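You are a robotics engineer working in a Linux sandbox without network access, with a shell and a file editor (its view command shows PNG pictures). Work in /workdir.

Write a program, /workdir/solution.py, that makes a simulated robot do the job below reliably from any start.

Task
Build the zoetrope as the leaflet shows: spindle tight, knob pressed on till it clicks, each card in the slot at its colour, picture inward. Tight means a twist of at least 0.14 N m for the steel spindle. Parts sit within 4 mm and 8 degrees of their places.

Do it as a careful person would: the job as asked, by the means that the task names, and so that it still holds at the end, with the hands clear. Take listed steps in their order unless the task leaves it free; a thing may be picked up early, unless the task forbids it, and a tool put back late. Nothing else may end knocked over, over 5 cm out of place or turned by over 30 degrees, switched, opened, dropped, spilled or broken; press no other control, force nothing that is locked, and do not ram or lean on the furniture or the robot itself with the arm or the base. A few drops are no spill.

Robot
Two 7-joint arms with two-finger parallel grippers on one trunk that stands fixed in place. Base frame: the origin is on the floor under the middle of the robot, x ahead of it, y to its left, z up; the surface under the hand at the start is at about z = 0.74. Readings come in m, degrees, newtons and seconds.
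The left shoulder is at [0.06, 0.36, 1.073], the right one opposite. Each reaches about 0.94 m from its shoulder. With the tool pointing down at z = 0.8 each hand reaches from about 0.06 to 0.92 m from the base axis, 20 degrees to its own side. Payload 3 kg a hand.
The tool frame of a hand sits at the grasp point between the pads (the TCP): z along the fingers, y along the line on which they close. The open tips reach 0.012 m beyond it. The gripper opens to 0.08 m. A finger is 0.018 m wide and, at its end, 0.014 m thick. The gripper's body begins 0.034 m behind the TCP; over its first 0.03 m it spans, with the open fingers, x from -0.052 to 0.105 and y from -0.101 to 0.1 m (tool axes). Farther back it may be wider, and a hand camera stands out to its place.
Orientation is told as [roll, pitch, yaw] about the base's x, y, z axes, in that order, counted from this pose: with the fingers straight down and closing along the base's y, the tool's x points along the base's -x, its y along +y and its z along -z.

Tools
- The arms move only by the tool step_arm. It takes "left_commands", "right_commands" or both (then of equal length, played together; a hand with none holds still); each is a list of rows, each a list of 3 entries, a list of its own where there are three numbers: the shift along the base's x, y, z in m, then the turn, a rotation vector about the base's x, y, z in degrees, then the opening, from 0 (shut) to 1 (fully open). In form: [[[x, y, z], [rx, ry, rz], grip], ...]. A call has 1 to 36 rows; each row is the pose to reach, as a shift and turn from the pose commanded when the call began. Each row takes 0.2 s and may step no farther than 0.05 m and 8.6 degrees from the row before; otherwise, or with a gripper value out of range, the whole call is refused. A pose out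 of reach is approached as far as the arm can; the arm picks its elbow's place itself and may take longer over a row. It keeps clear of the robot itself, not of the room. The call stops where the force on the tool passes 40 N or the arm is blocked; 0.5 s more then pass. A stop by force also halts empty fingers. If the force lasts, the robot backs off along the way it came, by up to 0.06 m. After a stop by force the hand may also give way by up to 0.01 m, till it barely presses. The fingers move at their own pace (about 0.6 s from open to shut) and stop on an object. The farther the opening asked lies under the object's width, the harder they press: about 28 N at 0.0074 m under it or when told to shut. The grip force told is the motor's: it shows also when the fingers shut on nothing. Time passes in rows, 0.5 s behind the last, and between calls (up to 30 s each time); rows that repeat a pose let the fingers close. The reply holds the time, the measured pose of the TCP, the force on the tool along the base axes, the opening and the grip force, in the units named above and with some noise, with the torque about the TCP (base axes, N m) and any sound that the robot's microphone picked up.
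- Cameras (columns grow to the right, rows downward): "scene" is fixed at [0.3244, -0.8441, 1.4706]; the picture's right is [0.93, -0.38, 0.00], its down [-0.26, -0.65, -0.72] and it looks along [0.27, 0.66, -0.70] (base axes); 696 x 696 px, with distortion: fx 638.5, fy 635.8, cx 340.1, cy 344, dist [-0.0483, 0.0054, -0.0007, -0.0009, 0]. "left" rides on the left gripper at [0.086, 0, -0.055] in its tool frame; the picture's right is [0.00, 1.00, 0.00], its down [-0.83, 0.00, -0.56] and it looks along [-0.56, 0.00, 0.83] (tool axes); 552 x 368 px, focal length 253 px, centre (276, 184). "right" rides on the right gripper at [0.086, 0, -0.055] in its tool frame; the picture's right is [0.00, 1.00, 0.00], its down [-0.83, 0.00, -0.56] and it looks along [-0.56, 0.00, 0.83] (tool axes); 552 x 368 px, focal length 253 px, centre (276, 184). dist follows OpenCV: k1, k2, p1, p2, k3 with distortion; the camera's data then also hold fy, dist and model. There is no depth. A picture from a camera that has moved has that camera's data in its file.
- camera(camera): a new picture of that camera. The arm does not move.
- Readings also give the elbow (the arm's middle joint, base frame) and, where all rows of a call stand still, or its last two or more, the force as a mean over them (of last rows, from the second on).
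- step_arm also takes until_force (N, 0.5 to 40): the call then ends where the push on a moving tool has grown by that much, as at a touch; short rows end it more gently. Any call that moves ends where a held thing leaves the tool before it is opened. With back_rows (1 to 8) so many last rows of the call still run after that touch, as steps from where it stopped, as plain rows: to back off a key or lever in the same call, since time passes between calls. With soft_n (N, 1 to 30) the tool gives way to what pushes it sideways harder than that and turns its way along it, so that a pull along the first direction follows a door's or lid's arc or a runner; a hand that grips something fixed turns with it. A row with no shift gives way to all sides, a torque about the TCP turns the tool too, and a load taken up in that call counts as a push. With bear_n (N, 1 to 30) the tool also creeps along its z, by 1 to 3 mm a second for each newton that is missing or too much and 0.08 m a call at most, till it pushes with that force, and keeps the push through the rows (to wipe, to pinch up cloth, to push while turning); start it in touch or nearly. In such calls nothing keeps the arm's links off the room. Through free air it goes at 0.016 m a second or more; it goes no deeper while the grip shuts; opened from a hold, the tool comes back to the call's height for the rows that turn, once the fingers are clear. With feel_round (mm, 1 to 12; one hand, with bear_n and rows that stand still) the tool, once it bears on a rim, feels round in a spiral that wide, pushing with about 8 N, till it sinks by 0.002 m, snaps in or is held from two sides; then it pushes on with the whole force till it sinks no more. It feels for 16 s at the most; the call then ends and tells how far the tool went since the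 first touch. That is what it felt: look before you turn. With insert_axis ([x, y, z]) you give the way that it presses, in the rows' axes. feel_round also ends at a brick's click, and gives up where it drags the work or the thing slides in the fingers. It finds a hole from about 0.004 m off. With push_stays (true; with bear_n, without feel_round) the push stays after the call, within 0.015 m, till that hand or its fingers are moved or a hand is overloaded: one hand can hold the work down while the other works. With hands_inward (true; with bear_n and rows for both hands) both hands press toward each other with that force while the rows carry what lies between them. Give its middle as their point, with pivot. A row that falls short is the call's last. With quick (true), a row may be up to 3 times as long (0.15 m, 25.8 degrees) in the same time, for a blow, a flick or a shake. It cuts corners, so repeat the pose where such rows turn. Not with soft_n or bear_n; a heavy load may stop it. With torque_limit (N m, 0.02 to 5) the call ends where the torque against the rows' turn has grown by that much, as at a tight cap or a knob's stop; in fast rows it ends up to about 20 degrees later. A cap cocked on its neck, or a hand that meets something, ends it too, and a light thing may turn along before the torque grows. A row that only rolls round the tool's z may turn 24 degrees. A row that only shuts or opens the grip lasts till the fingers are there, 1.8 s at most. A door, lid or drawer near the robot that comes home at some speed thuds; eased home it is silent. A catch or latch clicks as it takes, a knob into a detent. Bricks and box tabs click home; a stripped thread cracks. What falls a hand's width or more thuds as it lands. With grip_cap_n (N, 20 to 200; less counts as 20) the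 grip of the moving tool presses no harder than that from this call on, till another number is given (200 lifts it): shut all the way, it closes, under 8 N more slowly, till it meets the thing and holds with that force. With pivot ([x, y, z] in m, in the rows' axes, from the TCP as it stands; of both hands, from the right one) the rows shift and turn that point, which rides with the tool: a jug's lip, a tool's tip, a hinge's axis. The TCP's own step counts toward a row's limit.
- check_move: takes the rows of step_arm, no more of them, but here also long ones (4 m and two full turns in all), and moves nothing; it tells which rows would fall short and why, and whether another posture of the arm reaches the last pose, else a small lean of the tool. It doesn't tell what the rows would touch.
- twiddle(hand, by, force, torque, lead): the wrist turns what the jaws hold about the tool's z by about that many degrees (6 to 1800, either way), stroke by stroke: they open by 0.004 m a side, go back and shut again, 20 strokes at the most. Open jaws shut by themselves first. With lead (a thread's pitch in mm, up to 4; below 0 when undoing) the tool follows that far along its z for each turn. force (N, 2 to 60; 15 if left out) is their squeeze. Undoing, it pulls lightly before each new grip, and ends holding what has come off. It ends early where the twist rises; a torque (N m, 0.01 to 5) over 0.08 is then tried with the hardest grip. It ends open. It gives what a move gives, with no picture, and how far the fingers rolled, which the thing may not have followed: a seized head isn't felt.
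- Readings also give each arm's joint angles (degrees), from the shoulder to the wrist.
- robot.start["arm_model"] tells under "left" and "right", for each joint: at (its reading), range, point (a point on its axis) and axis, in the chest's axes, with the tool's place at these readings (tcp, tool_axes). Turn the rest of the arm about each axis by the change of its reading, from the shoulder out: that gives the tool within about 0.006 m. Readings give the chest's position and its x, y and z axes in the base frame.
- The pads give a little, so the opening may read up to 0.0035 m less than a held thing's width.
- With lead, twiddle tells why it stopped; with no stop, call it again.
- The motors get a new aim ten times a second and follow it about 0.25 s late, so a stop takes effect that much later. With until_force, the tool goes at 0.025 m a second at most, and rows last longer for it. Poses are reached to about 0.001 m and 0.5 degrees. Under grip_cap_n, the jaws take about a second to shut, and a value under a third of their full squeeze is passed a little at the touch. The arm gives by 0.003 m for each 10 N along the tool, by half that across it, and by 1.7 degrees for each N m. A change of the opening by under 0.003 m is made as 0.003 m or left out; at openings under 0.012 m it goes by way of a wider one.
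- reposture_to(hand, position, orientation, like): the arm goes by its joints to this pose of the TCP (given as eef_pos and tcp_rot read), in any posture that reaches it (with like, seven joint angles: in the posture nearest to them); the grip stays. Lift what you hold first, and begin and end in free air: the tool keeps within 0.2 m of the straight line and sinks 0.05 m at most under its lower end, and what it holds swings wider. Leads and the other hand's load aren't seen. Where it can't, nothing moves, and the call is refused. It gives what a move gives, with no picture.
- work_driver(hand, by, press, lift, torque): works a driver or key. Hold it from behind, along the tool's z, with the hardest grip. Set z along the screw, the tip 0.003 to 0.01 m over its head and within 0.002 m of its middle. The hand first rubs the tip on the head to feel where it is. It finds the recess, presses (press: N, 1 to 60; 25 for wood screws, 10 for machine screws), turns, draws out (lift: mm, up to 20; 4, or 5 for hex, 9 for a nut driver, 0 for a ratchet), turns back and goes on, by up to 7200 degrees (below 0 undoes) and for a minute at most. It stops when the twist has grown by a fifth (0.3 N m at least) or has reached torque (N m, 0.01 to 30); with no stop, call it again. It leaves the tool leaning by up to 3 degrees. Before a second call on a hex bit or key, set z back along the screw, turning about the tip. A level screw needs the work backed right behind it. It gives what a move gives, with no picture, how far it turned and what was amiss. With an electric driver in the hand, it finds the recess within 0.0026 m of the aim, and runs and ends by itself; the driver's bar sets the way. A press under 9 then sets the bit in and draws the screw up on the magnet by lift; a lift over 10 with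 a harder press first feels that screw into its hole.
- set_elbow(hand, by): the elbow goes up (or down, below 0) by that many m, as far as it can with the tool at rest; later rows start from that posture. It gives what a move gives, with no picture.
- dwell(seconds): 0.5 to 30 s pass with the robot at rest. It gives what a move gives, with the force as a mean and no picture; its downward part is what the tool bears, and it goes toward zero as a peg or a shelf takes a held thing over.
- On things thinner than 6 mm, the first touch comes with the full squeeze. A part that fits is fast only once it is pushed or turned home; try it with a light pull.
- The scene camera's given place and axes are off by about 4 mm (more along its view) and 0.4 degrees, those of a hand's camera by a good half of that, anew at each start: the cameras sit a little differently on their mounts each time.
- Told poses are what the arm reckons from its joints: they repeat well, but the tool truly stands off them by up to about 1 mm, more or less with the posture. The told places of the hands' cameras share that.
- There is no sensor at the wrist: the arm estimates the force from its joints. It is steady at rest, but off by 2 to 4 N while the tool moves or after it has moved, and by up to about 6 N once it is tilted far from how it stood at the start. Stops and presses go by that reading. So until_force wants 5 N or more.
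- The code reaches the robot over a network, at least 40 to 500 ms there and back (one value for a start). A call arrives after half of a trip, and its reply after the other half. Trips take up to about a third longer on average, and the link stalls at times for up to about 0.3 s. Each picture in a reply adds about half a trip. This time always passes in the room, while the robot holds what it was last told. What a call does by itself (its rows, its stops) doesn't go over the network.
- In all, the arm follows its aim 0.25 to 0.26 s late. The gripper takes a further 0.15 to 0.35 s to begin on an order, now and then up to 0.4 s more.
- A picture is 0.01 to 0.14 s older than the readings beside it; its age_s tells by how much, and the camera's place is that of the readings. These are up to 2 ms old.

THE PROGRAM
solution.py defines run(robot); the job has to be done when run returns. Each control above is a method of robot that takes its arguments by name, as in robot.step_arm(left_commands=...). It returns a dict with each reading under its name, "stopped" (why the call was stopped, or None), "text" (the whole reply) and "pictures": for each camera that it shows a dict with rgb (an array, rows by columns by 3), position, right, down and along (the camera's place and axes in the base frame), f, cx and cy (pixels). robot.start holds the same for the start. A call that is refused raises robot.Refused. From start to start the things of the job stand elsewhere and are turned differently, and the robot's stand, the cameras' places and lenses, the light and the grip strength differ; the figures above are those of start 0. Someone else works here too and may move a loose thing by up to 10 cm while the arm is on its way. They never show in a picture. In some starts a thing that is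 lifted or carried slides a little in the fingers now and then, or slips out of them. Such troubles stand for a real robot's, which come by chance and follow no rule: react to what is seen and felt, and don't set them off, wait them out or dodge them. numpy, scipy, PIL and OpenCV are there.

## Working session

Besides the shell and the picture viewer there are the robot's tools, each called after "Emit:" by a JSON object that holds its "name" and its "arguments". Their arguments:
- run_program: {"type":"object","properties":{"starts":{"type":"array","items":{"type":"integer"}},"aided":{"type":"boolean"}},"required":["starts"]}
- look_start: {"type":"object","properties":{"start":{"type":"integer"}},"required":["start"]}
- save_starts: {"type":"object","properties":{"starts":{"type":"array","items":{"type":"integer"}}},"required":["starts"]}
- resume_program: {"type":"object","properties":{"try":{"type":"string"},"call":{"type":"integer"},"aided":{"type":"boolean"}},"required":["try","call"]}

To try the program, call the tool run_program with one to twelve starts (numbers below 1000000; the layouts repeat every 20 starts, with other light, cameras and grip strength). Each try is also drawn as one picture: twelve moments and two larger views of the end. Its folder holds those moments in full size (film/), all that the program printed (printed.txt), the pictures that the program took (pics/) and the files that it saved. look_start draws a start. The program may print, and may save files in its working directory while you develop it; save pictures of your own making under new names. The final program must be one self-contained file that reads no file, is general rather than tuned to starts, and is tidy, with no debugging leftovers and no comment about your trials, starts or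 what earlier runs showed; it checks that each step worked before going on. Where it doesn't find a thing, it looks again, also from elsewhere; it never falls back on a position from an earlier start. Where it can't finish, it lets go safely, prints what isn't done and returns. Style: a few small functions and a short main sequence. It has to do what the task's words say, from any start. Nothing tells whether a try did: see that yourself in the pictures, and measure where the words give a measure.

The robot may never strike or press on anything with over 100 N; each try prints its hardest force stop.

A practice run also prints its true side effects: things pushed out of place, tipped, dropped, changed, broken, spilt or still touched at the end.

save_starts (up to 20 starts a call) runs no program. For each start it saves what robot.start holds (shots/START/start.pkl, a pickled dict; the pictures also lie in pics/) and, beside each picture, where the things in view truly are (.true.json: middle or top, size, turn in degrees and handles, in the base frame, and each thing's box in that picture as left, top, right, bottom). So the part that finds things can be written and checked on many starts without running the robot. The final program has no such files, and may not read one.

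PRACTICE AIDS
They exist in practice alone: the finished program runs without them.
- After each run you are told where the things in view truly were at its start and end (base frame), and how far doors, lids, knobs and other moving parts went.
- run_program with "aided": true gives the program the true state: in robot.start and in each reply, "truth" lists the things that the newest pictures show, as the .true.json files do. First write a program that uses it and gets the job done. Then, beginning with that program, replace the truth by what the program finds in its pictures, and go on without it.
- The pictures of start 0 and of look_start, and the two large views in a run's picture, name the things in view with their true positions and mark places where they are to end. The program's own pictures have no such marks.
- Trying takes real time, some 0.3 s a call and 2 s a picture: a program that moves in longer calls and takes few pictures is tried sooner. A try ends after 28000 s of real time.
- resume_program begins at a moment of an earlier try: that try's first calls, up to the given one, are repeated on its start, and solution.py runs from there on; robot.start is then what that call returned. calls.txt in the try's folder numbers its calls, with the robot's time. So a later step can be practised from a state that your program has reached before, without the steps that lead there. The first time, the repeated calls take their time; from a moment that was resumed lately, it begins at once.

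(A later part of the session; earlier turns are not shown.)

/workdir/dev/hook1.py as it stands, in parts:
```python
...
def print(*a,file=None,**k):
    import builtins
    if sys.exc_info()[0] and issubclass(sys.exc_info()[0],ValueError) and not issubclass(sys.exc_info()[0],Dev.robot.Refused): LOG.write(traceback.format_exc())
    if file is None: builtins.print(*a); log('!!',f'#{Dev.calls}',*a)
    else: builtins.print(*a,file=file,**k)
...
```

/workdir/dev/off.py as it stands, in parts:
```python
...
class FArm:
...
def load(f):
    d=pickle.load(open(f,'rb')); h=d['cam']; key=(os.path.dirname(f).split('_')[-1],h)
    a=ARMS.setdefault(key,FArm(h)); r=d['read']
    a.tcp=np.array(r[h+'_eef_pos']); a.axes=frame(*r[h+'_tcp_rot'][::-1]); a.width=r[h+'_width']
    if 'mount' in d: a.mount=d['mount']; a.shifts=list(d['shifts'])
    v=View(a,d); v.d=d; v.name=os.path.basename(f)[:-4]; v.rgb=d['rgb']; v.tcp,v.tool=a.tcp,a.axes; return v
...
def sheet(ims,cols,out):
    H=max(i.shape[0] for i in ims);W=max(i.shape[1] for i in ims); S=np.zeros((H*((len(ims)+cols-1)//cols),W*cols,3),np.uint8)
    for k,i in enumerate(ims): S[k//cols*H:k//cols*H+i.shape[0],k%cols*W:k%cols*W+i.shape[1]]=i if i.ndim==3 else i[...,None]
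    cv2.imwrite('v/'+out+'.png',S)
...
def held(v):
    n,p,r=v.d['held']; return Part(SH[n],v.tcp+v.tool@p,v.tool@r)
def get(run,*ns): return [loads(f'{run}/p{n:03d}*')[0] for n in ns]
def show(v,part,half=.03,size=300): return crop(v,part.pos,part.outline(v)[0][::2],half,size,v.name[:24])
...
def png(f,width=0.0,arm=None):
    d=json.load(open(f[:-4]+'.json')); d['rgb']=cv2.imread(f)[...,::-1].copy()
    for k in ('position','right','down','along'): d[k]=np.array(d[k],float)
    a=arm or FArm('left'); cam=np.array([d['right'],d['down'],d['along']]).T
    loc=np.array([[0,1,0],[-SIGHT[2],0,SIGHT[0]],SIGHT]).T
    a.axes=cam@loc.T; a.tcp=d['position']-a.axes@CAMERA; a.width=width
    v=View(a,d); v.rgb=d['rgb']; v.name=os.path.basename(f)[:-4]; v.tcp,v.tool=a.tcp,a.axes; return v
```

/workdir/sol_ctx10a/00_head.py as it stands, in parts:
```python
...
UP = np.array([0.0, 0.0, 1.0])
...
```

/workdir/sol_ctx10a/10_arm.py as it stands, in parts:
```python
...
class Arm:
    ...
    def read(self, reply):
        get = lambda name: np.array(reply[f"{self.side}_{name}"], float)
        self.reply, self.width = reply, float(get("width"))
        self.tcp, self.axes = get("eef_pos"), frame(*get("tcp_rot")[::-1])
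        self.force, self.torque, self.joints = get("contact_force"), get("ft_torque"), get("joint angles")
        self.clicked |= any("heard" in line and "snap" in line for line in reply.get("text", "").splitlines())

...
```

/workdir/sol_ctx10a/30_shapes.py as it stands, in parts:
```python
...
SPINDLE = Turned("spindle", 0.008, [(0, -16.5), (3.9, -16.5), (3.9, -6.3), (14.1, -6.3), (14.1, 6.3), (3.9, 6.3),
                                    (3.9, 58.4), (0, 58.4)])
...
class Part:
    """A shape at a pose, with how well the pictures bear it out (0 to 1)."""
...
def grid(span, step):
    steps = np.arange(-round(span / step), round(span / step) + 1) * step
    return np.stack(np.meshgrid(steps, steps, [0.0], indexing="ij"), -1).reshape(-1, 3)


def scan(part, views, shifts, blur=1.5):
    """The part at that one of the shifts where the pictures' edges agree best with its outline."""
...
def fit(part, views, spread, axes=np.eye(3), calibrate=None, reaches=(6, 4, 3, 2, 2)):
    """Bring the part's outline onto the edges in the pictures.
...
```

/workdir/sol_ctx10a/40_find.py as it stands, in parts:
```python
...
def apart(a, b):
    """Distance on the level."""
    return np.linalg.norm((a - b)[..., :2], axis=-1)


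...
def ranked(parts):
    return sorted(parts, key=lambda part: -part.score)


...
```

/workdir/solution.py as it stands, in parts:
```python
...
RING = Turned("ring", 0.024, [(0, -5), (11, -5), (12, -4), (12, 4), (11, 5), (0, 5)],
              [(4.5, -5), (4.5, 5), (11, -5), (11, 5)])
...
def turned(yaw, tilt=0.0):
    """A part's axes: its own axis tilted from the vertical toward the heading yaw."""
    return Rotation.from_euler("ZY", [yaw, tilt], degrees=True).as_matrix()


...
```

View /workdir/v/a.png

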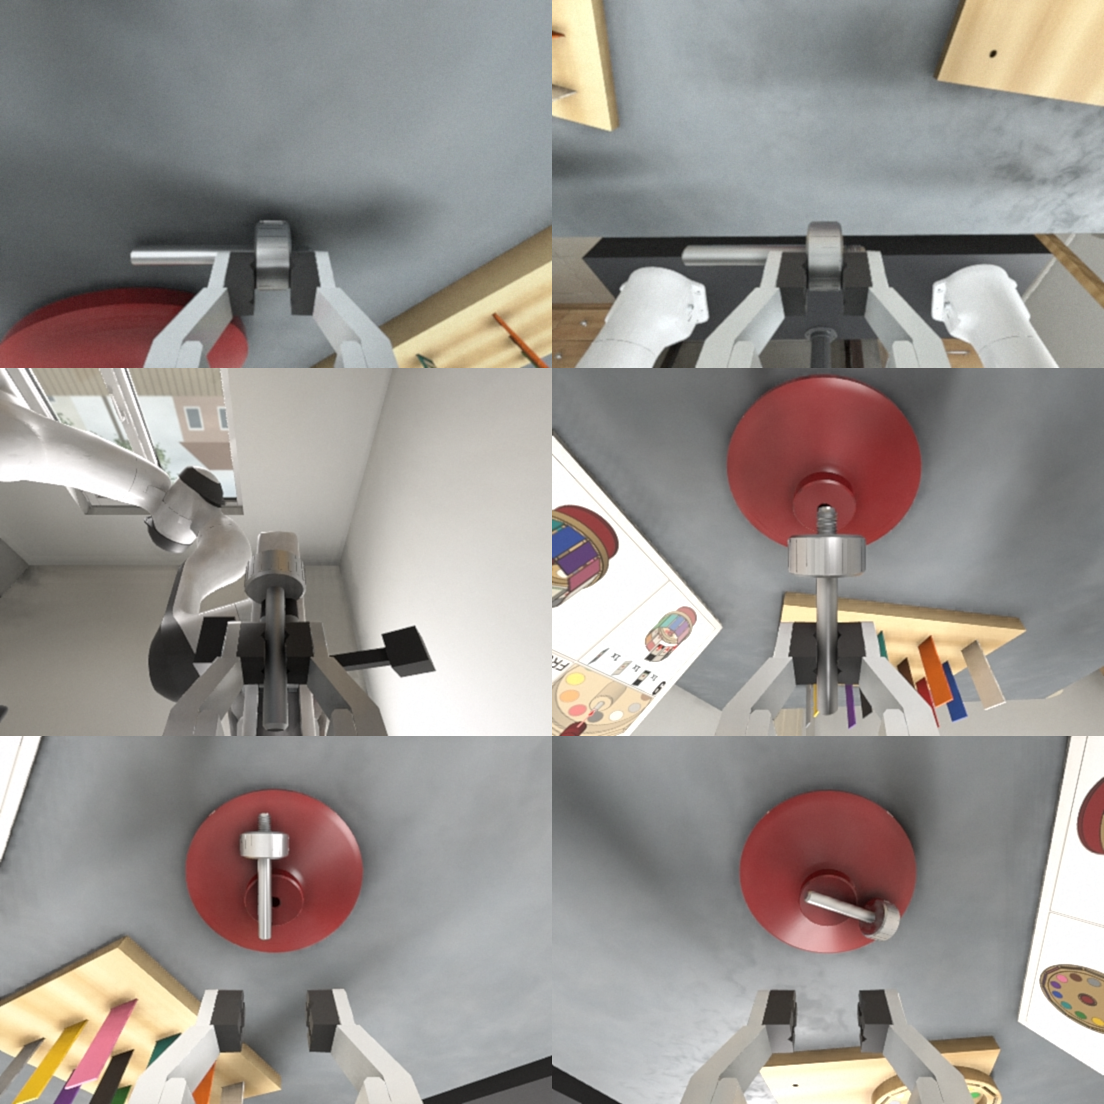

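```bash
cd /workdir; python3 - <<'E'
exec(open('dev/off.py').read())
r='runs/050_start1017/pics/'
a=FArm('left'); ims=[]
for n in ('091_left','160_left','169_left'):
    v=png(r+n+'.png',.008,a)
    print(n,'tcp',v.tcp,'ang',Rotation.from_matrix(v.tool@np.diag([-1.,1,-1])).as_euler('ZYX',degrees=True))
    tr=[]
    for t in range(-60,61,3):
        R=v.tool@Rotation.from_rotvec([0,t,0],degrees=True).as_matrix()@np.diag([1.,-1,-1])
        p=scan(Part(SPINDLE,v.tcp-0.037*R[:,2],R),[v],grid(.016,.001)[:,[0,2,1]]@v.tool.T,1.0); p.t=t; tr.append(p)
    for p in ranked(tr)[:3]:
        f=fit(p,[v],[.002,.001,.002,.3,3,0],v.tool)
        ax=v.tool.T@f.axis
        print('  ',p.t,round(p.score,2),'fit',round(f.score,2),'tilt',np.degrees(np.arctan2(ax[0],-ax[2])).round(1),(f.pos-v.tcp)@v.tool,'axis',f.axis)
    ims.append(show(v,ranked(tr)[0],.06,400))
sheet(ims,3,'a')
E
```

```text
091_left tcp [0.5024 0.0166 1.0244] ang [  89.2257  -77.7842 -179.0723]
   15 0.37 fit 0.46 tilt -15.7 [ 0.0099 -0.0005  0.0373] axis [-0.0019  0.9982  0.0607]
   18 0.37 fit 0.45 tilt -16.5 [ 0.0098 -0.0005  0.0375] axis [-0.0033  0.9972  0.0741]
   -36 0.37 fit 0.26 tilt 32.9 [-0.0041 -0.0003  0.0415] axis [-0.005   0.7058 -0.7084]
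160_left tcp [0.5014 0.0172 1.0227] ang [  88.9747  -78.0837 -179.0373]
   -42 0.38 fit 0.04 tilt 36.3 [-0.007  -0.      0.0436] axis [-0.0148  0.6668 -0.7451]
   -39 0.37 fit 0.3 tilt 36.9 [-0.0114 -0.0001  0.0444] axis [-0.0088  0.6579 -0.7531]
   18 0.37 fit 0.42 tilt -17.3 [ 0.0059 -0.0004  0.0395] axis [0.0033 0.9956 0.0943]
169_left tcp [0.6725 0.0562 0.8674] ang [ 83.2853 -12.0454   0.3704]
   60 0.51 fit 0.5 tilt -56.8 [ 0.0309 -0.0002  0.0239] axis [0.0856 0.6988 0.7102]
   57 0.5 fit 0.5 tilt -56.6 [ 0.0307 -0.0002  0.0241] axis [0.0859 0.6969 0.7121]
   54 0.48 fit 0.5 tilt -56.4 [ 0.0305 -0.0002  0.0243] axis [0.0847 0.6942 0.7149]
```

View /workdir/v/a.png

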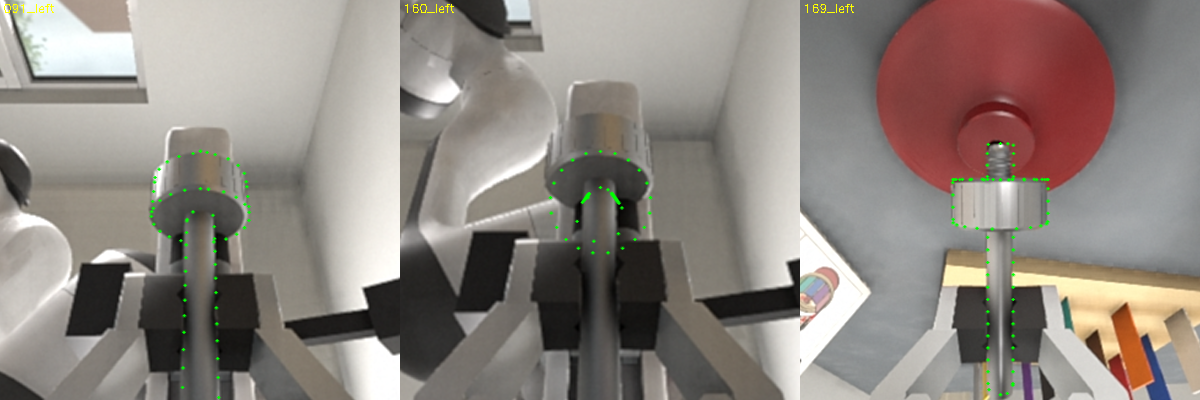

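```bash
cd /workdir; cat runs/049_start1009/printed.txt; python3 - <<'E'
exec(open('dev/off.py').read())
def lst(run):
    fs=sorted(glob.glob(f'runs/{run}/pics/*t.json'),key=lambda f:int(os.path.basename(f).split('_')[0]))[2:]
    return [f[:-5]+'.png' for f in fs]
for run,P in (('050_start1014',[.556,-.321,.752]),):
    out=[]
    for f in lst(run):
        v=png(f,.036)
        if apart(v.tcp,np.array(P))<.02 and v.tcp[2]<.83: out.append(v); print(v.name,v.tcp,Rotation.from_matrix(v.tool@np.diag([-1.,1,-1])).as_euler('ZYX',degrees=True))
    sheet([v.rgb[...,::-1] for v in out[:4]],2,'a')
E
```

```text
spindle: the left arm stopped (left hand): the held thing left the tool; the commanded pose is now the measured one
spindle: the spindle is not in its place
The zoetrope is built.
203_right [ 0.5558 -0.3152  0.8027] [77.7102 -8.0972 -0.0255]
218_right [ 0.5555 -0.3155  0.8022] [79.299  -8.2514 -0.222 ]
234_right [ 0.5572 -0.3163  0.8022] [69.973  -8.0525 -0.0157]
250_right [ 0.5562 -0.3153  0.8025] [75.7259 -8.0064 -0.1414]
254_right [ 0.5568 -0.3164  0.7584] [69.0223 -8.1249  0.0362]
```

View /workdir/v/a.png

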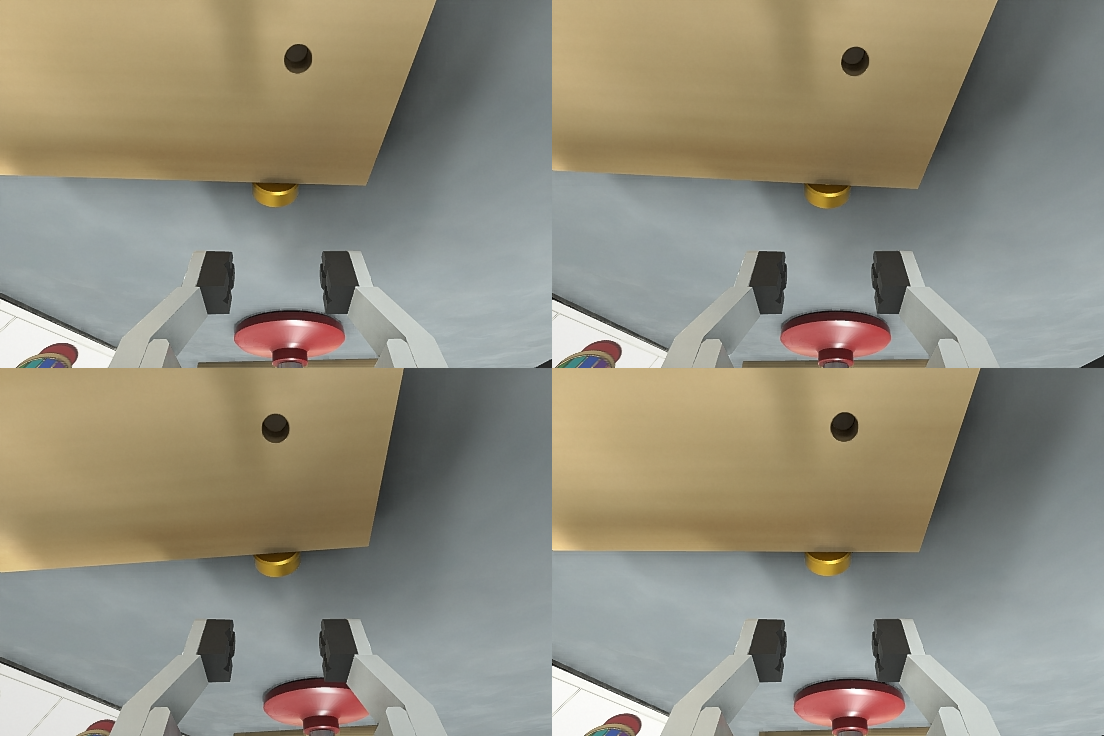

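```bash
cd /workdir; for d in runs/0[3-5]*; do if grep -q "def hand_over" $d/solution.py 2>/dev/null; then n=$(grep -c "hand_over" $d/printed.txt); m=$(grep -c "arm stopped (.* hand): the held" $d/printed.txt); [ "$n$m" != "00" ] && echo -n "$(basename $d):$n/$m "; fi; done; echo; python3 - <<'E'
exec(open('dev/off.py').read())
def lst(run):
    fs=sorted(glob.glob(f'runs/{run}/pics/*t.json'),key=lambda f:int(os.path.basename(f).split('_')[0]))[2:]
    return [f[:-5]+'.png' for f in fs]
for run in sorted(glob.glob('runs/049*')+glob.glob('runs/050*')):
    n=0
    for f in lst(run[5:]):
        if 'left' in f:
            d=json.load(open(f[:-4]+'.json'))
            if d['along'][2]>0.3: n+=1
    if n: print(run,n,'spindle' in open(run+'/printed.txt').read())
r='runs/050_start1014/pics/'
for n,yaw in (('203',77.7),('218',79.3),('234',70),('250',75.7)):
    v=png(r+n+'_right.png',.036); p=Part(RING,[.556,-.321,.752],turned(yaw,90))
    print(n,[ (round(q.score,2),(q.pos-p.pos).round(3)) for q in (scan(p,[v],grid(s,.001)) for s in (.003,.02))])
E
grep -n "no longer" runs/04[0-9]*/printed.txt | grep -v card | cut -c1-120 | head -20
```

```text
049_start1009:0/1 050_start1017:0/1 
runs/049_start1001 1 False
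runs/049_start1002 1 False
runs/049_start1003 1 False
runs/049_start1004 1 False
runs/049_start1007 1 False
runs/049_start1009 2 True
runs/050_start1001 1 False
runs/050_start1017 2 True
203 [(np.float64(0.28), array([-0.002, -0.002,  0.   ])), (np.float64(0.41), array([0.   , 0.007, 0.   ]))]
218 [(np.float64(0.3), array([-0.001, -0.002,  0.   ])), (np.float64(0.4), array([0.   , 0.007, 0.   ]))]
234 [(np.float64(0.29), array([-0.001,  0.   ,  0.   ])), (np.float64(0.42), array([0.001, 0.007, 0.   ]))]
250 [(np.float64(0.29), array([-0.002, -0.002,  0.   ])), (np.float64(0.37), array([0.001, 0.008, 0.   ]))]
runs/041_start14/printed.txt:1:knob: the knob is no longer where it was
runs/043_start37/printed.txt:1:dish: the dish is no longer where it was
runs/044_start107/printed.txt:3:ring: the ring is no longer where it was
runs/044_start118/printed.txt:1:foot: the foot is no longer where it was
```

```bash
cd /workdir; nproc; cat > dev/t_sw.py <<'E'
exec(open('dev/off.py').read())
from multiprocessing import Pool
def tilt(v,p): ax=v.tool.T@p.axis; return np.degrees(np.arctan2(ax[0],-ax[2]))
def swivels(v,part):
    tr=[]
    for t in range(-80,81,4):
        T=Rotation.from_rotvec(v.tool[:,1]*t,degrees=True).as_matrix()
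        p=Part(part.shape,v.tcp+T@(part.pos-v.tcp),T@part.rot)
        tr.append(scan(p,[v],np.arange(0.002,-0.015,-0.0005)[:,None]*p.axis,1.0))
    return ranked(fit(p,[v],[.0007,.0003,.002,.3,2,0],v.tool,reaches=(4,3,2,2)) for p in ranked(tr)[:4])
def one(f):
    d=pickle.load(open(f,'rb'))
    if not d.get('held') or d['held'][0]!='spindle': return
    v=load(f); p=held(v)
    n=fit(scan(p,[v],np.arange(0.002,-0.015,-0.0005)[:,None]*UP,1.0),[v],[0.0007,0.0003,0.002,0.3,1,0],v.tool,reaches=(4,3,2,2))
    s=swivels(v,p); far=[q for q in s if abs(tilt(v,q)-tilt(v,p))>6]
    return f'{f[5:18]} t{tilt(v,p):.0f} now {tilt(v,n):.0f} s{n.score:.2f} | best {tilt(v,s[0]):.0f} s{s[0].score:.2f} dz{1000*(s[0].pos-p.pos)@p.axis:.1f}'+(f' far {tilt(v,far[0]):.0f} s{far[0].score:.2f}' if far else '')
if __name__=='__main__':
    fs=sorted(glob.glob('runs/04[0-4]*/p*_over_base.pkl'))
    with Pool(8) as P: print('\n'.join(r for r in P.map(one,fs,1) if r))
    v=png('runs/050_start1017/pics/169_left.png',.008)
    R=v.tool@Rotation.from_rotvec([0,12,0],degrees=True).as_matrix()@np.diag([1.,-1,-1]); p=Part(SPINDLE,v.tcp-.037*R[:,2],R)
    n=fit(scan(p,[v],np.arange(0.002,-0.015,-0.0005)[:,None]*UP,1.0),[v],[0.0007,0.0003,0.002,0.3,1,0],v.tool,reaches=(4,3,2,2))
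    print('1017',tilt(v,n),n.score,[(round(tilt(v,q)),round(q.score,2)) for q in swivels(v,p)])
E
OMP_NUM_THREADS=1 python3 dev/t_sw.py | cut -c1-110
```

```text
2
041_start0/p0 t-0 now -1 s0.54 | best -1 s0.54 dz0.2 far 6 s0.49
041_start11/p t0 now 2 s0.52 | best 3 s0.52 dz2.8
041_start12/p t0 now 1 s0.55 | best -0 s0.56 dz1.8
041_start13/p t0 now 2 s0.47 | best 4 s0.48 dz-4.3
041_start14/p t-0 now 1 s0.49 | best 2 s0.50 dz-3.3
041_start5/p0 t0 now 0 s0.49 | best -2 s0.50 dz1.4
041_start6/p0 t0 now 1 s0.49 | best -1 s0.51 dz2.2
041_start8/p0 t0 now 2 s0.54 | best 3 s0.54 dz2.7
043_start2/p0 t-11 now -10 s0.54 | best -10 s0.54 dz0.9
043_start21/p t-12 now -12 s0.48 | best -12 s0.48 dz0.3
043_start23/p t-12 now -11 s0.47 | best -11 s0.47 dz-0.9
043_start24/p t-12 now -12 s0.52 | best -12 s0.52 dz-0.4
043_start28/p t0 now 1 s0.53 | best 2 s0.53 dz2.5
043_start32/p t0 now 1 s0.51 | best 2 s0.51 dz2.3
043_start37/p t-12 now -13 s0.48 | best -14 s0.50 dz2.7
043_start5/p0 t-0 now 0 s0.50 | best 0 s0.50 dz-0.2
044_start101/ t-11 now -12 s0.47 | best -12 s0.51 dz0.8
044_start103/ t-12 now -11 s0.52 | best -11 s0.55 dz0.6
044_start104/ t-12 now -12 s0.47 | best -12 s0.50 dz0.8
044_start106/ t0 now 2 s0.49 | best 3 s0.51 dz-2.5
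044_start107/ t-12 now -11 s0.46 | best -13 s0.49 dz1.6
044_start109/ t-12 now -13 s0.48 | best -13 s0.48 dz1.2
044_start110/ t-0 now 1 s0.50 | best -2 s0.53 dz2.1
044_start113/ t-0 now -0 s0.53 | best -0 s0.52 dz0.6
044_start116/ t-0 now 0 s0.48 | best 1 s0.48 dz1.7
044_start117/ t-12 now -11 s0.46 | best -11 s0.46 dz1.2 far -18 s0.41
044_start118/ t-0 now 1 s0.49 | best 2 s0.49 dz2.2
044_start119/ t-0 now 2 s0.54 | best 2 s0.55 dz-2.0 far 10 s0.42
1017 -11.38100969777744 0.12824633339043204 [(-58, np.float64(0.51)), (-59, np.float64(0.51)), (-56, np.float6
```

```bash
cd /workdir; cat > dev/t_sw2.py <<'E'
exec(open('dev/off.py').read())
from multiprocessing import Pool
def plain(v,p): return fit(scan(p,[v],np.arange(0.002,-0.015,-0.0005)[:,None]*UP,1.0),[v],[0.0007,0.0003,0.002,0.3,1,0],v.tool,reaches=(4,3,2,2))
def one(f):
    d=pickle.load(open(f,'rb'))
    if not d.get('held'): return
    v=load(f); p=held(v); out=[]
    for t in (0,-6,6,-12,12,-25,25,-45):
        T=Rotation.from_rotvec(v.tool[:,1]*t,degrees=True).as_matrix()
        out.append(plain(v,Part(p.shape,v.tcp+T@(p.pos-v.tcp),T@p.rot)).score)
    return p.shape.name,out
if __name__=='__main__':
    fs=sorted(glob.glob('runs/04[0-4]*/p*_over_base.pkl'))
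    with Pool(2) as P: R=[r for r in P.map(one,fs,1) if r]
    for n in ('spindle','ring','knob'):
        a=np.array([o for m,o in R if m==n]); print(n,len(a)); print(np.percentile(a,[0,10,50,100],axis=0).round(2))
E
OMP_NUM_THREADS=1 python3 dev/t_sw2.py
```

```text
spindle 28
[[ 0.46  0.34  0.33  0.18  0.11  0.09  0.03 -0.18]
 [ 0.47  0.38  0.4   0.24  0.15  0.15  0.06 -0.16]
 [ 0.49  0.46  0.47  0.34  0.23  0.3   0.1  -0.07]
 [ 0.55  0.55  0.52  0.42  0.41  0.42  0.19  0.13]]
ring 28
[[0.62 0.6  0.63 0.47 0.36 0.28 0.23 0.4 ]
 [0.65 0.62 0.65 0.58 0.39 0.32 0.27 0.42]
 [0.68 0.66 0.68 0.65 0.43 0.34 0.3  0.45]
 [0.71 0.71 0.71 0.69 0.61 0.45 0.37 0.52]]
knob 28
[[0.52 0.43 0.47 0.42 0.47 0.27 0.39 0.2 ]
 [0.56 0.46 0.5  0.43 0.48 0.3  0.4  0.29]
 [0.59 0.49 0.52 0.48 0.51 0.38 0.44 0.38]
 [0.62 0.59 0.55 0.53 0.53 0.45 0.49 0.49]]
```

```bash
cd /workdir; cat dev/mk3.sh; cat dev/x8.py; echo ------; cat dev/hook1.py | sed -n 1,125p | cut -c1-170
```

```text
#!/bin/bash
# mk3.sh [extra.py...] : solution = sol/* + hook + extras
cd /workdir; cat sol/*.py dev/hook1.py "$@" > solution.py; python -m py_compile solution.py

# practice harness: drops only on some starts
import random
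class Drops(dict):
    def get(s,k,d):
        if k not in s:
            r=random.Random(k); s[k]={c:r.random() for c in r.sample(list(COLOURS),2)} if k in CARD_DROPS else {}
        return s[k]
DROPS=Drops(); CARD_DROPS=(5,); KNOB_DROPS={32:(.0,.04),28:(-.035,-.03)}
_fetch_card=fetch_card
def fetch_card(b,colour):
    arm=_fetch_card(b,colour); share=DROPS.get(Dev.start,{}).pop(colour,None)
    if share is None: return arm
    slot=slot_of(b.dish,colour); yaw=wrapped(heading(slot.rot[:, 0]) - 90 * np.sign(arm.held.rot[1, 0]), arm.easy_yaw(slot.pos))
    ang=np.array(upright(arm,yaw)); pos=slot.pos+.035*UP-frame(*ang)@arm.held.pos
    arm.plan([*arm.pos[:2],.98]).plan([*pos[:2],.98],ang).plan(pos,hold=1)
    n=len(arm.queue); k=int(2+share*(n-5))
    arm.queue=[(p,a,g if i<k else .013) for i,(p,a,g) in enumerate(arm.queue)][:k+4]
    arm.play(); arm.held=None; arm.resync(); arm.jaws(0.0); log('DROP',colour,k,n,arm.tcp)
    raise Mishap('test drop')
_over_base=over_base
def over_base(b,arm,height,yaw):
    if arm.held.shape is KNOB and Dev.start in KNOB_DROPS:
        carry(arm,b.foot.pos*[1,1,0]+[*KNOB_DROPS.pop(Dev.start),.87],yaw); arm.jaws(.035); arm.held=None; arm.jaws(0.0); log('DROP knob'); raise Mishap('test drop')
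    return _over_base(b,arm,height,yaw)
------


# ---- dev hook
import os, sys, pickle, time, traceback
np.set_printoptions(precision=4,suppress=True,linewidth=250)
LOG=open('log.txt','a') if os.path.exists('printed.txt') else sys.stdout
def log(*a): print(*a,file=LOG,flush=True)
class Dev: truth=None; n=0; calls=0; t=0; known={}
class Spy:
    def __init__(s,robot): s._r=robot; s.start=robot.start; s.Refused=robot.Refused; Dev.truth=robot.start.get('truth'); Dev.last=robot.start
    def __getattr__(s,name):
        f=getattr(s._r,name)
        def g(**k):
            r=f(**k); Dev.calls+=1
            if r.get('truth'): Dev.truth=r['truth']
            if 'left_eef_pos' in r:
                Dev.last=r; Dev.t=r['t']
                ex=[l[:200] for l in r['text'].split('\n') if not l.startswith(('left','right','chest','t:','stops so','stopped','truth'))]
                if ex and any(ex): log('      text',Dev.calls,ex,r.get('heard'))
                for kk in r:
                    if 'out of reach' in kk:
                        h=kk.split()[0]; log('      REACH',Dev.calls,h,r[kk][:230],r[h+'_eef_pos'],r[h+'_tcp_rot'],r[h+'_joint angles'])
                for h in ('left','right'):
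                    a=getattr(getattr(Dev,'bench',None),h,None)
                    if a is not None and a.held and r.get('truth'):
                        ax=frame(*r[h+'_tcp_rot'][::-1]); tcp=np.array(r[h+'_eef_pos'])
                        c=[t for t in r['truth'] if t['name'].split()[-1]==a.held.shape.name]
                        if c:
                            t=min(c,key=lambda t:np.linalg.norm(t['centre']-tcp)); rel=(t['centre']-tcp)@ax; o=Dev.known.get(h)
                            if 'release' not in [f.name for f in traceback.extract_stack()[-8:]] and o and o[0]==t['name'] and o[2]==Dev.calls-1 and np.linalg.norm(rel-o[
                            Dev.known[h]=(t['name'],rel,Dev.calls)
                if name=='reposture_to': log('      swing',Dev.calls,k['hand'][0],np.round(k['position'],2),np.round(r[k['hand']+'_joint angles']).astype(int),traceback.e
                fr=[f.name for f in traceback.extract_stack()]
                if any(v in fr for v in VERBOSE):
                    h='left' if 'left_commands' in k else 'right'; tr={t['name'].split()[-1]:t for t in Dev.truth or []}
                    log('      .',Dev.calls,fr[-4:-2][0],h[0],r[h+'_eef_pos'],r[h+'_tcp_rot'],'w',r[h+'_width'],'F',r[h+'_contact_force'],'T',r[h+'_ft_torque'][2],[tr[n][
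                if r['stopped'] and "row's line" not in r['stopped']: log('      STOP',Dev.calls,r['stopped'][:200])
            if name=='camera':
                c=k['camera']; d=dict(r['pictures'][c]); a=getattr(Dev.bench,c)
                d.update(read={k:v for k,v in Dev.last.items() if k not in('pictures','text','arm_model','truth')},truth=Dev.truth,cam=c,mount=a.mount,shifts=a.shifts[:12
                tag=sys._getframe(2).f_code.co_name; tag=sys._getframe(3).f_code.co_name if tag=='look_at' else tag
                pickle.dump(d,open(f'p{Dev.n:03d}_{c}_{tag}.pkl','wb')); Dev.n+=1
            return r
        return g
TO={'foot':-.017,'spindle':-.021,'dish':-.015,'card':.042}
def terr(p):
    if p is None: return 'None'
    s=f'{p.shape.name} {p.pos} s{p.score:.2f}'
    c=[t for t in Dev.truth or [] if p.shape.name in t['name'].split()[-1:]]
    if c:
        o=p.pos-TO.get(p.shape.name,0)*p.axis; t=min(c,key=lambda t:np.linalg.norm(t['centre']-o)); s+=f" err{((o-t['centre'])*1000).round(1)} tilt{t['tilt']}"
    return s
def wrap(name,after):
    f=globals()[name]
    def g(*a,**k):
        r=f(*a,**k)
        try: log('  ',f'#{Dev.calls} p{Dev.n-1}',name,after(r,*a))
        except Exception: log(traceback.format_exc())
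        return r
    globals()[name]=g
wrap('survey_parts',lambda r,b,*a:'\n      '.join([terr(b.foot),terr(b.dish)]+[terr(g[0])+' '+str([round(float(p.score),2) for p in g[1:]]) for g in b.guesses.values() if
wrap('survey_cards',lambda r,b,*a:' '.join(f'{n[:3]}{c}' for n,c in b.cards.items())+f' rack {b.rack.pos} {b.rack.score:.2f}')
wrap('calibrate',lambda r,b,a:f'{terr(b.foot)} {(a.mount[:3]*1000).round(1)} {np.degrees(a.mount[3:]).round(2)}')
wrap('inspect',lambda r,*a:terr(r[0]))
wrap('shut_on',lambda r,a,p,w:f'{terr(p)} w{a.width} ang{a.ang.round()} held{(a.held.pos*1000).round(1)}')
wrap('watch_base',lambda r,b,v:terr(b.dish if 'dish' in b.built else b.foot))
wrap('lower',lambda r,a,g,*x:f'{terr(a.carried())} above{(a.carried().pos[2]-g[2])*1000:.1f} F{a.force}')
_regard=regard
def regard(arm,view=None):
    if arm.held.shape is CARD: return
    h=arm.held; e=terr(arm.carried()); _regard(arm,view)
    log('  ',f'#{Dev.calls} p{Dev.n-1} regard',e[e.find('err'):],'->',terr(arm.carried()),f'{arm.looks.score:.2f}','d',((arm.held.pos-h.pos)*1000).round(1),'pitch',round(
_attempt=attempt
_lower=lower
def lower(arm,goal,*a):
    try: return _lower(arm,goal,*a)
    except Mishap:
        if arm.held: log('   lower failed',terr(arm.carried()),goal,arm.force,arm.joints)
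        raise
def attempt(bench,name,*a):
    if name in bench.built: return True
    Dev.bench=bench; log(f'== {name} #{Dev.calls} t{Dev.t} real{time.time()-Dev.t0:.0f}'); save_state(bench,name)
    r=_attempt(bench,name,*a)
    if name==STOP_AFTER: raise SystemExit
    return r
def print(*a,file=None,**k):
    import builtins
    if sys.exc_info()[0] and issubclass(sys.exc_info()[0],ValueError) and not issubclass(sys.exc_info()[0],Dev.robot.Refused): LOG.write(traceback.format_exc())
    if file is None: builtins.print(*a); log('!!',f'#{Dev.calls}',*a)
    else: builtins.print(*a,file=file,**k)
FALLEN.name='fallen'; TABLE_EDGE.name='edge'
SH={s.name:s for s in (FOOT,SPINDLE,RING,KNOB,DISH,CARD,RACK,FALLEN,TABLE_EDGE)}
class Pk(pickle.Pickler):
    def persistent_id(s,o):
        if isinstance(o,Spy): return ('robot',)
        if isinstance(o,(Turned,Dish,Card,Rack,Polygon)): return ('shape',o.name)
        if isinstance(o,type) and o.__name__ in ('Part','Arm','Bench','Grip'): return ('cls',o.__name__)
class Up(pickle.Unpickler):
    def persistent_load(s,p): return Dev.robot if p[0]=='robot' else SH[p[1]] if p[0]=='shape' else globals()[p[1]]
def save_state(b,name):
    for a in b.arms: a.reply={k:v for k,v in a.reply.items() if k not in('pictures','arm_model')}
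    with open(f'state_{Dev.calls}.st','wb') as f: Pk(f).dump(b)
def T(n): return next((t for t in Dev.truth if t['name'].startswith(n) or t['name'].endswith(n)),None)
def st(a,tag): log(tag,a.side[0],'t',Dev.t,a.tcp,np.array(a.reply[a.side+'_tcp_rot']),'w',a.width,'F',a.force)
def tc(n): t=T(n); return t and (t['centre'],t['yaw'],t['tilt'])
STOP_AFTER=RESUME=None
VERBOSE=[]
wrap('show_card',lambda r,b,a:terr(a.carried())+str(a.held.pos))
_sp=ball
def ball(card,view,*a):
    r=_sp(card,view,*a); log('   pic',sys._getframe(1).f_code.co_name,terr(card),np.round(r,3)); return r
def fal(c,colour):
    t=T(colour+' zoe'); return f'{c.pos} s{c.score:.2f} h{heading(c.axis):.0f} az{c.axis[2]:.2f} nz{c.rot[2,0]:.2f}'+(f" err{((c.pos-t['centre'])*1000).round(1)} tilt{t['
wrap('look_for_card',lambda r,b,c,p,s:f'{np.round(p[:2],2)} {s} '+fal(r,c))
wrap('find_edge',lambda r,b:f'{r.pos} {heading(r.rot[:,0]):.1f} s{r.score:.2f}')
wrap('drag',lambda r,a,p,g,s,t:f'{a.side} {p} {g.round()} {s} {t:.0f}')
wrap('shove_work',lambda r,b,c:str(r))
wrap('picture_way',lambda r,c,v:f'{r} s{c.score:.2f}')
wrap('tighten_spindle',lambda r,b:str([tc('spindle'),tc('foot')]))
_run=run
def run(robot):
    Dev.t0=time.time()
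    Dev.robot=Spy(robot)
    global RESUME
    Dev.start=int(os.getcwd().split('start')[-1]) if 'start' in os.getcwd() else -1
```

```bash
cd /workdir; ls dev | tr '\n' ' '; sed -n 125,150p dev/hook1.py | cut -c1-200; grep -h "held thing left" runs/0[2-5]*/printed.txt | cut -d: -f1,2 | sed 's/ (.*//; s/the .* arm stopped//' | sort | uniq -c | tr '\n' ';'
```

```text
base.py cal0.py cal1.py chk1.py e1.py e10.py e11.py e12.py e13.py e2.py e3.py e4.py e5.py e6.py e7.py e8.py e9.py e_a.py ed.py hook0.py hook1.py lay.py lg.sh mk.sh mk2.sh mk3.sh off.py old_10_arm.py prof.py sheet.py t1.py t10.py t11.py t12.py t13.py t14.py t2.py t20.py t21.py t22.py t23.py t24.py t25.py t26.py t27.py t3.py t4.py t5.py t6.py t7.py t8.py t9.py t_sw.py t_sw2.py topdown.py vis0.py x1.py x2.py x3.py x4.py x5.py x6.py x7.py x8.py x9.py     Dev.start=int(os.getcwd().split('start')[-1]) if 'start' in os.getcwd() else -1
    if robot.start['t']>0 and not RESUME:
        import glob
        for d in sorted(glob.glob(f'/workdir/runs/*_start{Dev.start}'))[::-1]:
            if os.path.exists(d+'/calls.txt') and not RESUME:
                for l in open(d+'/calls.txt'):
                    w=l.split()
                    if len(w)>2 and w[0].isdigit() and abs(float(w[1])-robot.start['t'])<.35 and os.path.exists(f'{d}/state_{w[0]}.st'): RESUME=(os.path.basename(d),int(w[0]))
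        log('resume',RESUME,robot.start['t'])
    if RESUME:
        b=Up(open('/workdir/runs/%s/state_%d.st'%RESUME,'rb')).load(); Dev.calls=RESUME[1]; Dev.bench=b
        b.__dict__.setdefault('edge',None); b.__dict__.setdefault('fallen',{}); [setattr(a,'home',np.array([.38,-.38*a.sign,.99])) for a in b.arms]
        for a in b.arms: a.joints=np.array(robot.start[a.side+'_joint angles']) if a.side+'_joint angles' in robot.start else a.joints
        Bench.__new__=lambda c,r:b; Bench.__init__=lambda s,r:None
    try: _run(Dev.robot)
    except SystemExit: pass
    except Exception: log(traceback.format_exc()); raise
    log('end',Dev.t,Dev.calls,time.time()-Dev.t0)
      1 black:  in row 13;      1 black:  in row 4;      1 blue:  in row 16;      1 blue:  in row 6;      1 blue:  in row 8;      1 brown:  in row 11;      1 brown:  in row 17;      1 brown:  in row 7;      1 dish:  in row 4;      3 dish:  in row 6;      1 grey:  in row 15;      1 grey:  in row 6;      1 grey:  in row 8;      1 purple:  in row 14;      1 purple:  in row 15;      1 purple:  in row 6;      2 red:  in row 6;      1 ring:  in row 6;      2 spindle: ;      2 spindle:  in row 20;      1 spindle:  in row 6;      3 teal:  in row 3;      1 teal:  in row 8;      1 white:  in row 15;      1 white:  in row 8;      1 white:  in row 9;
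```

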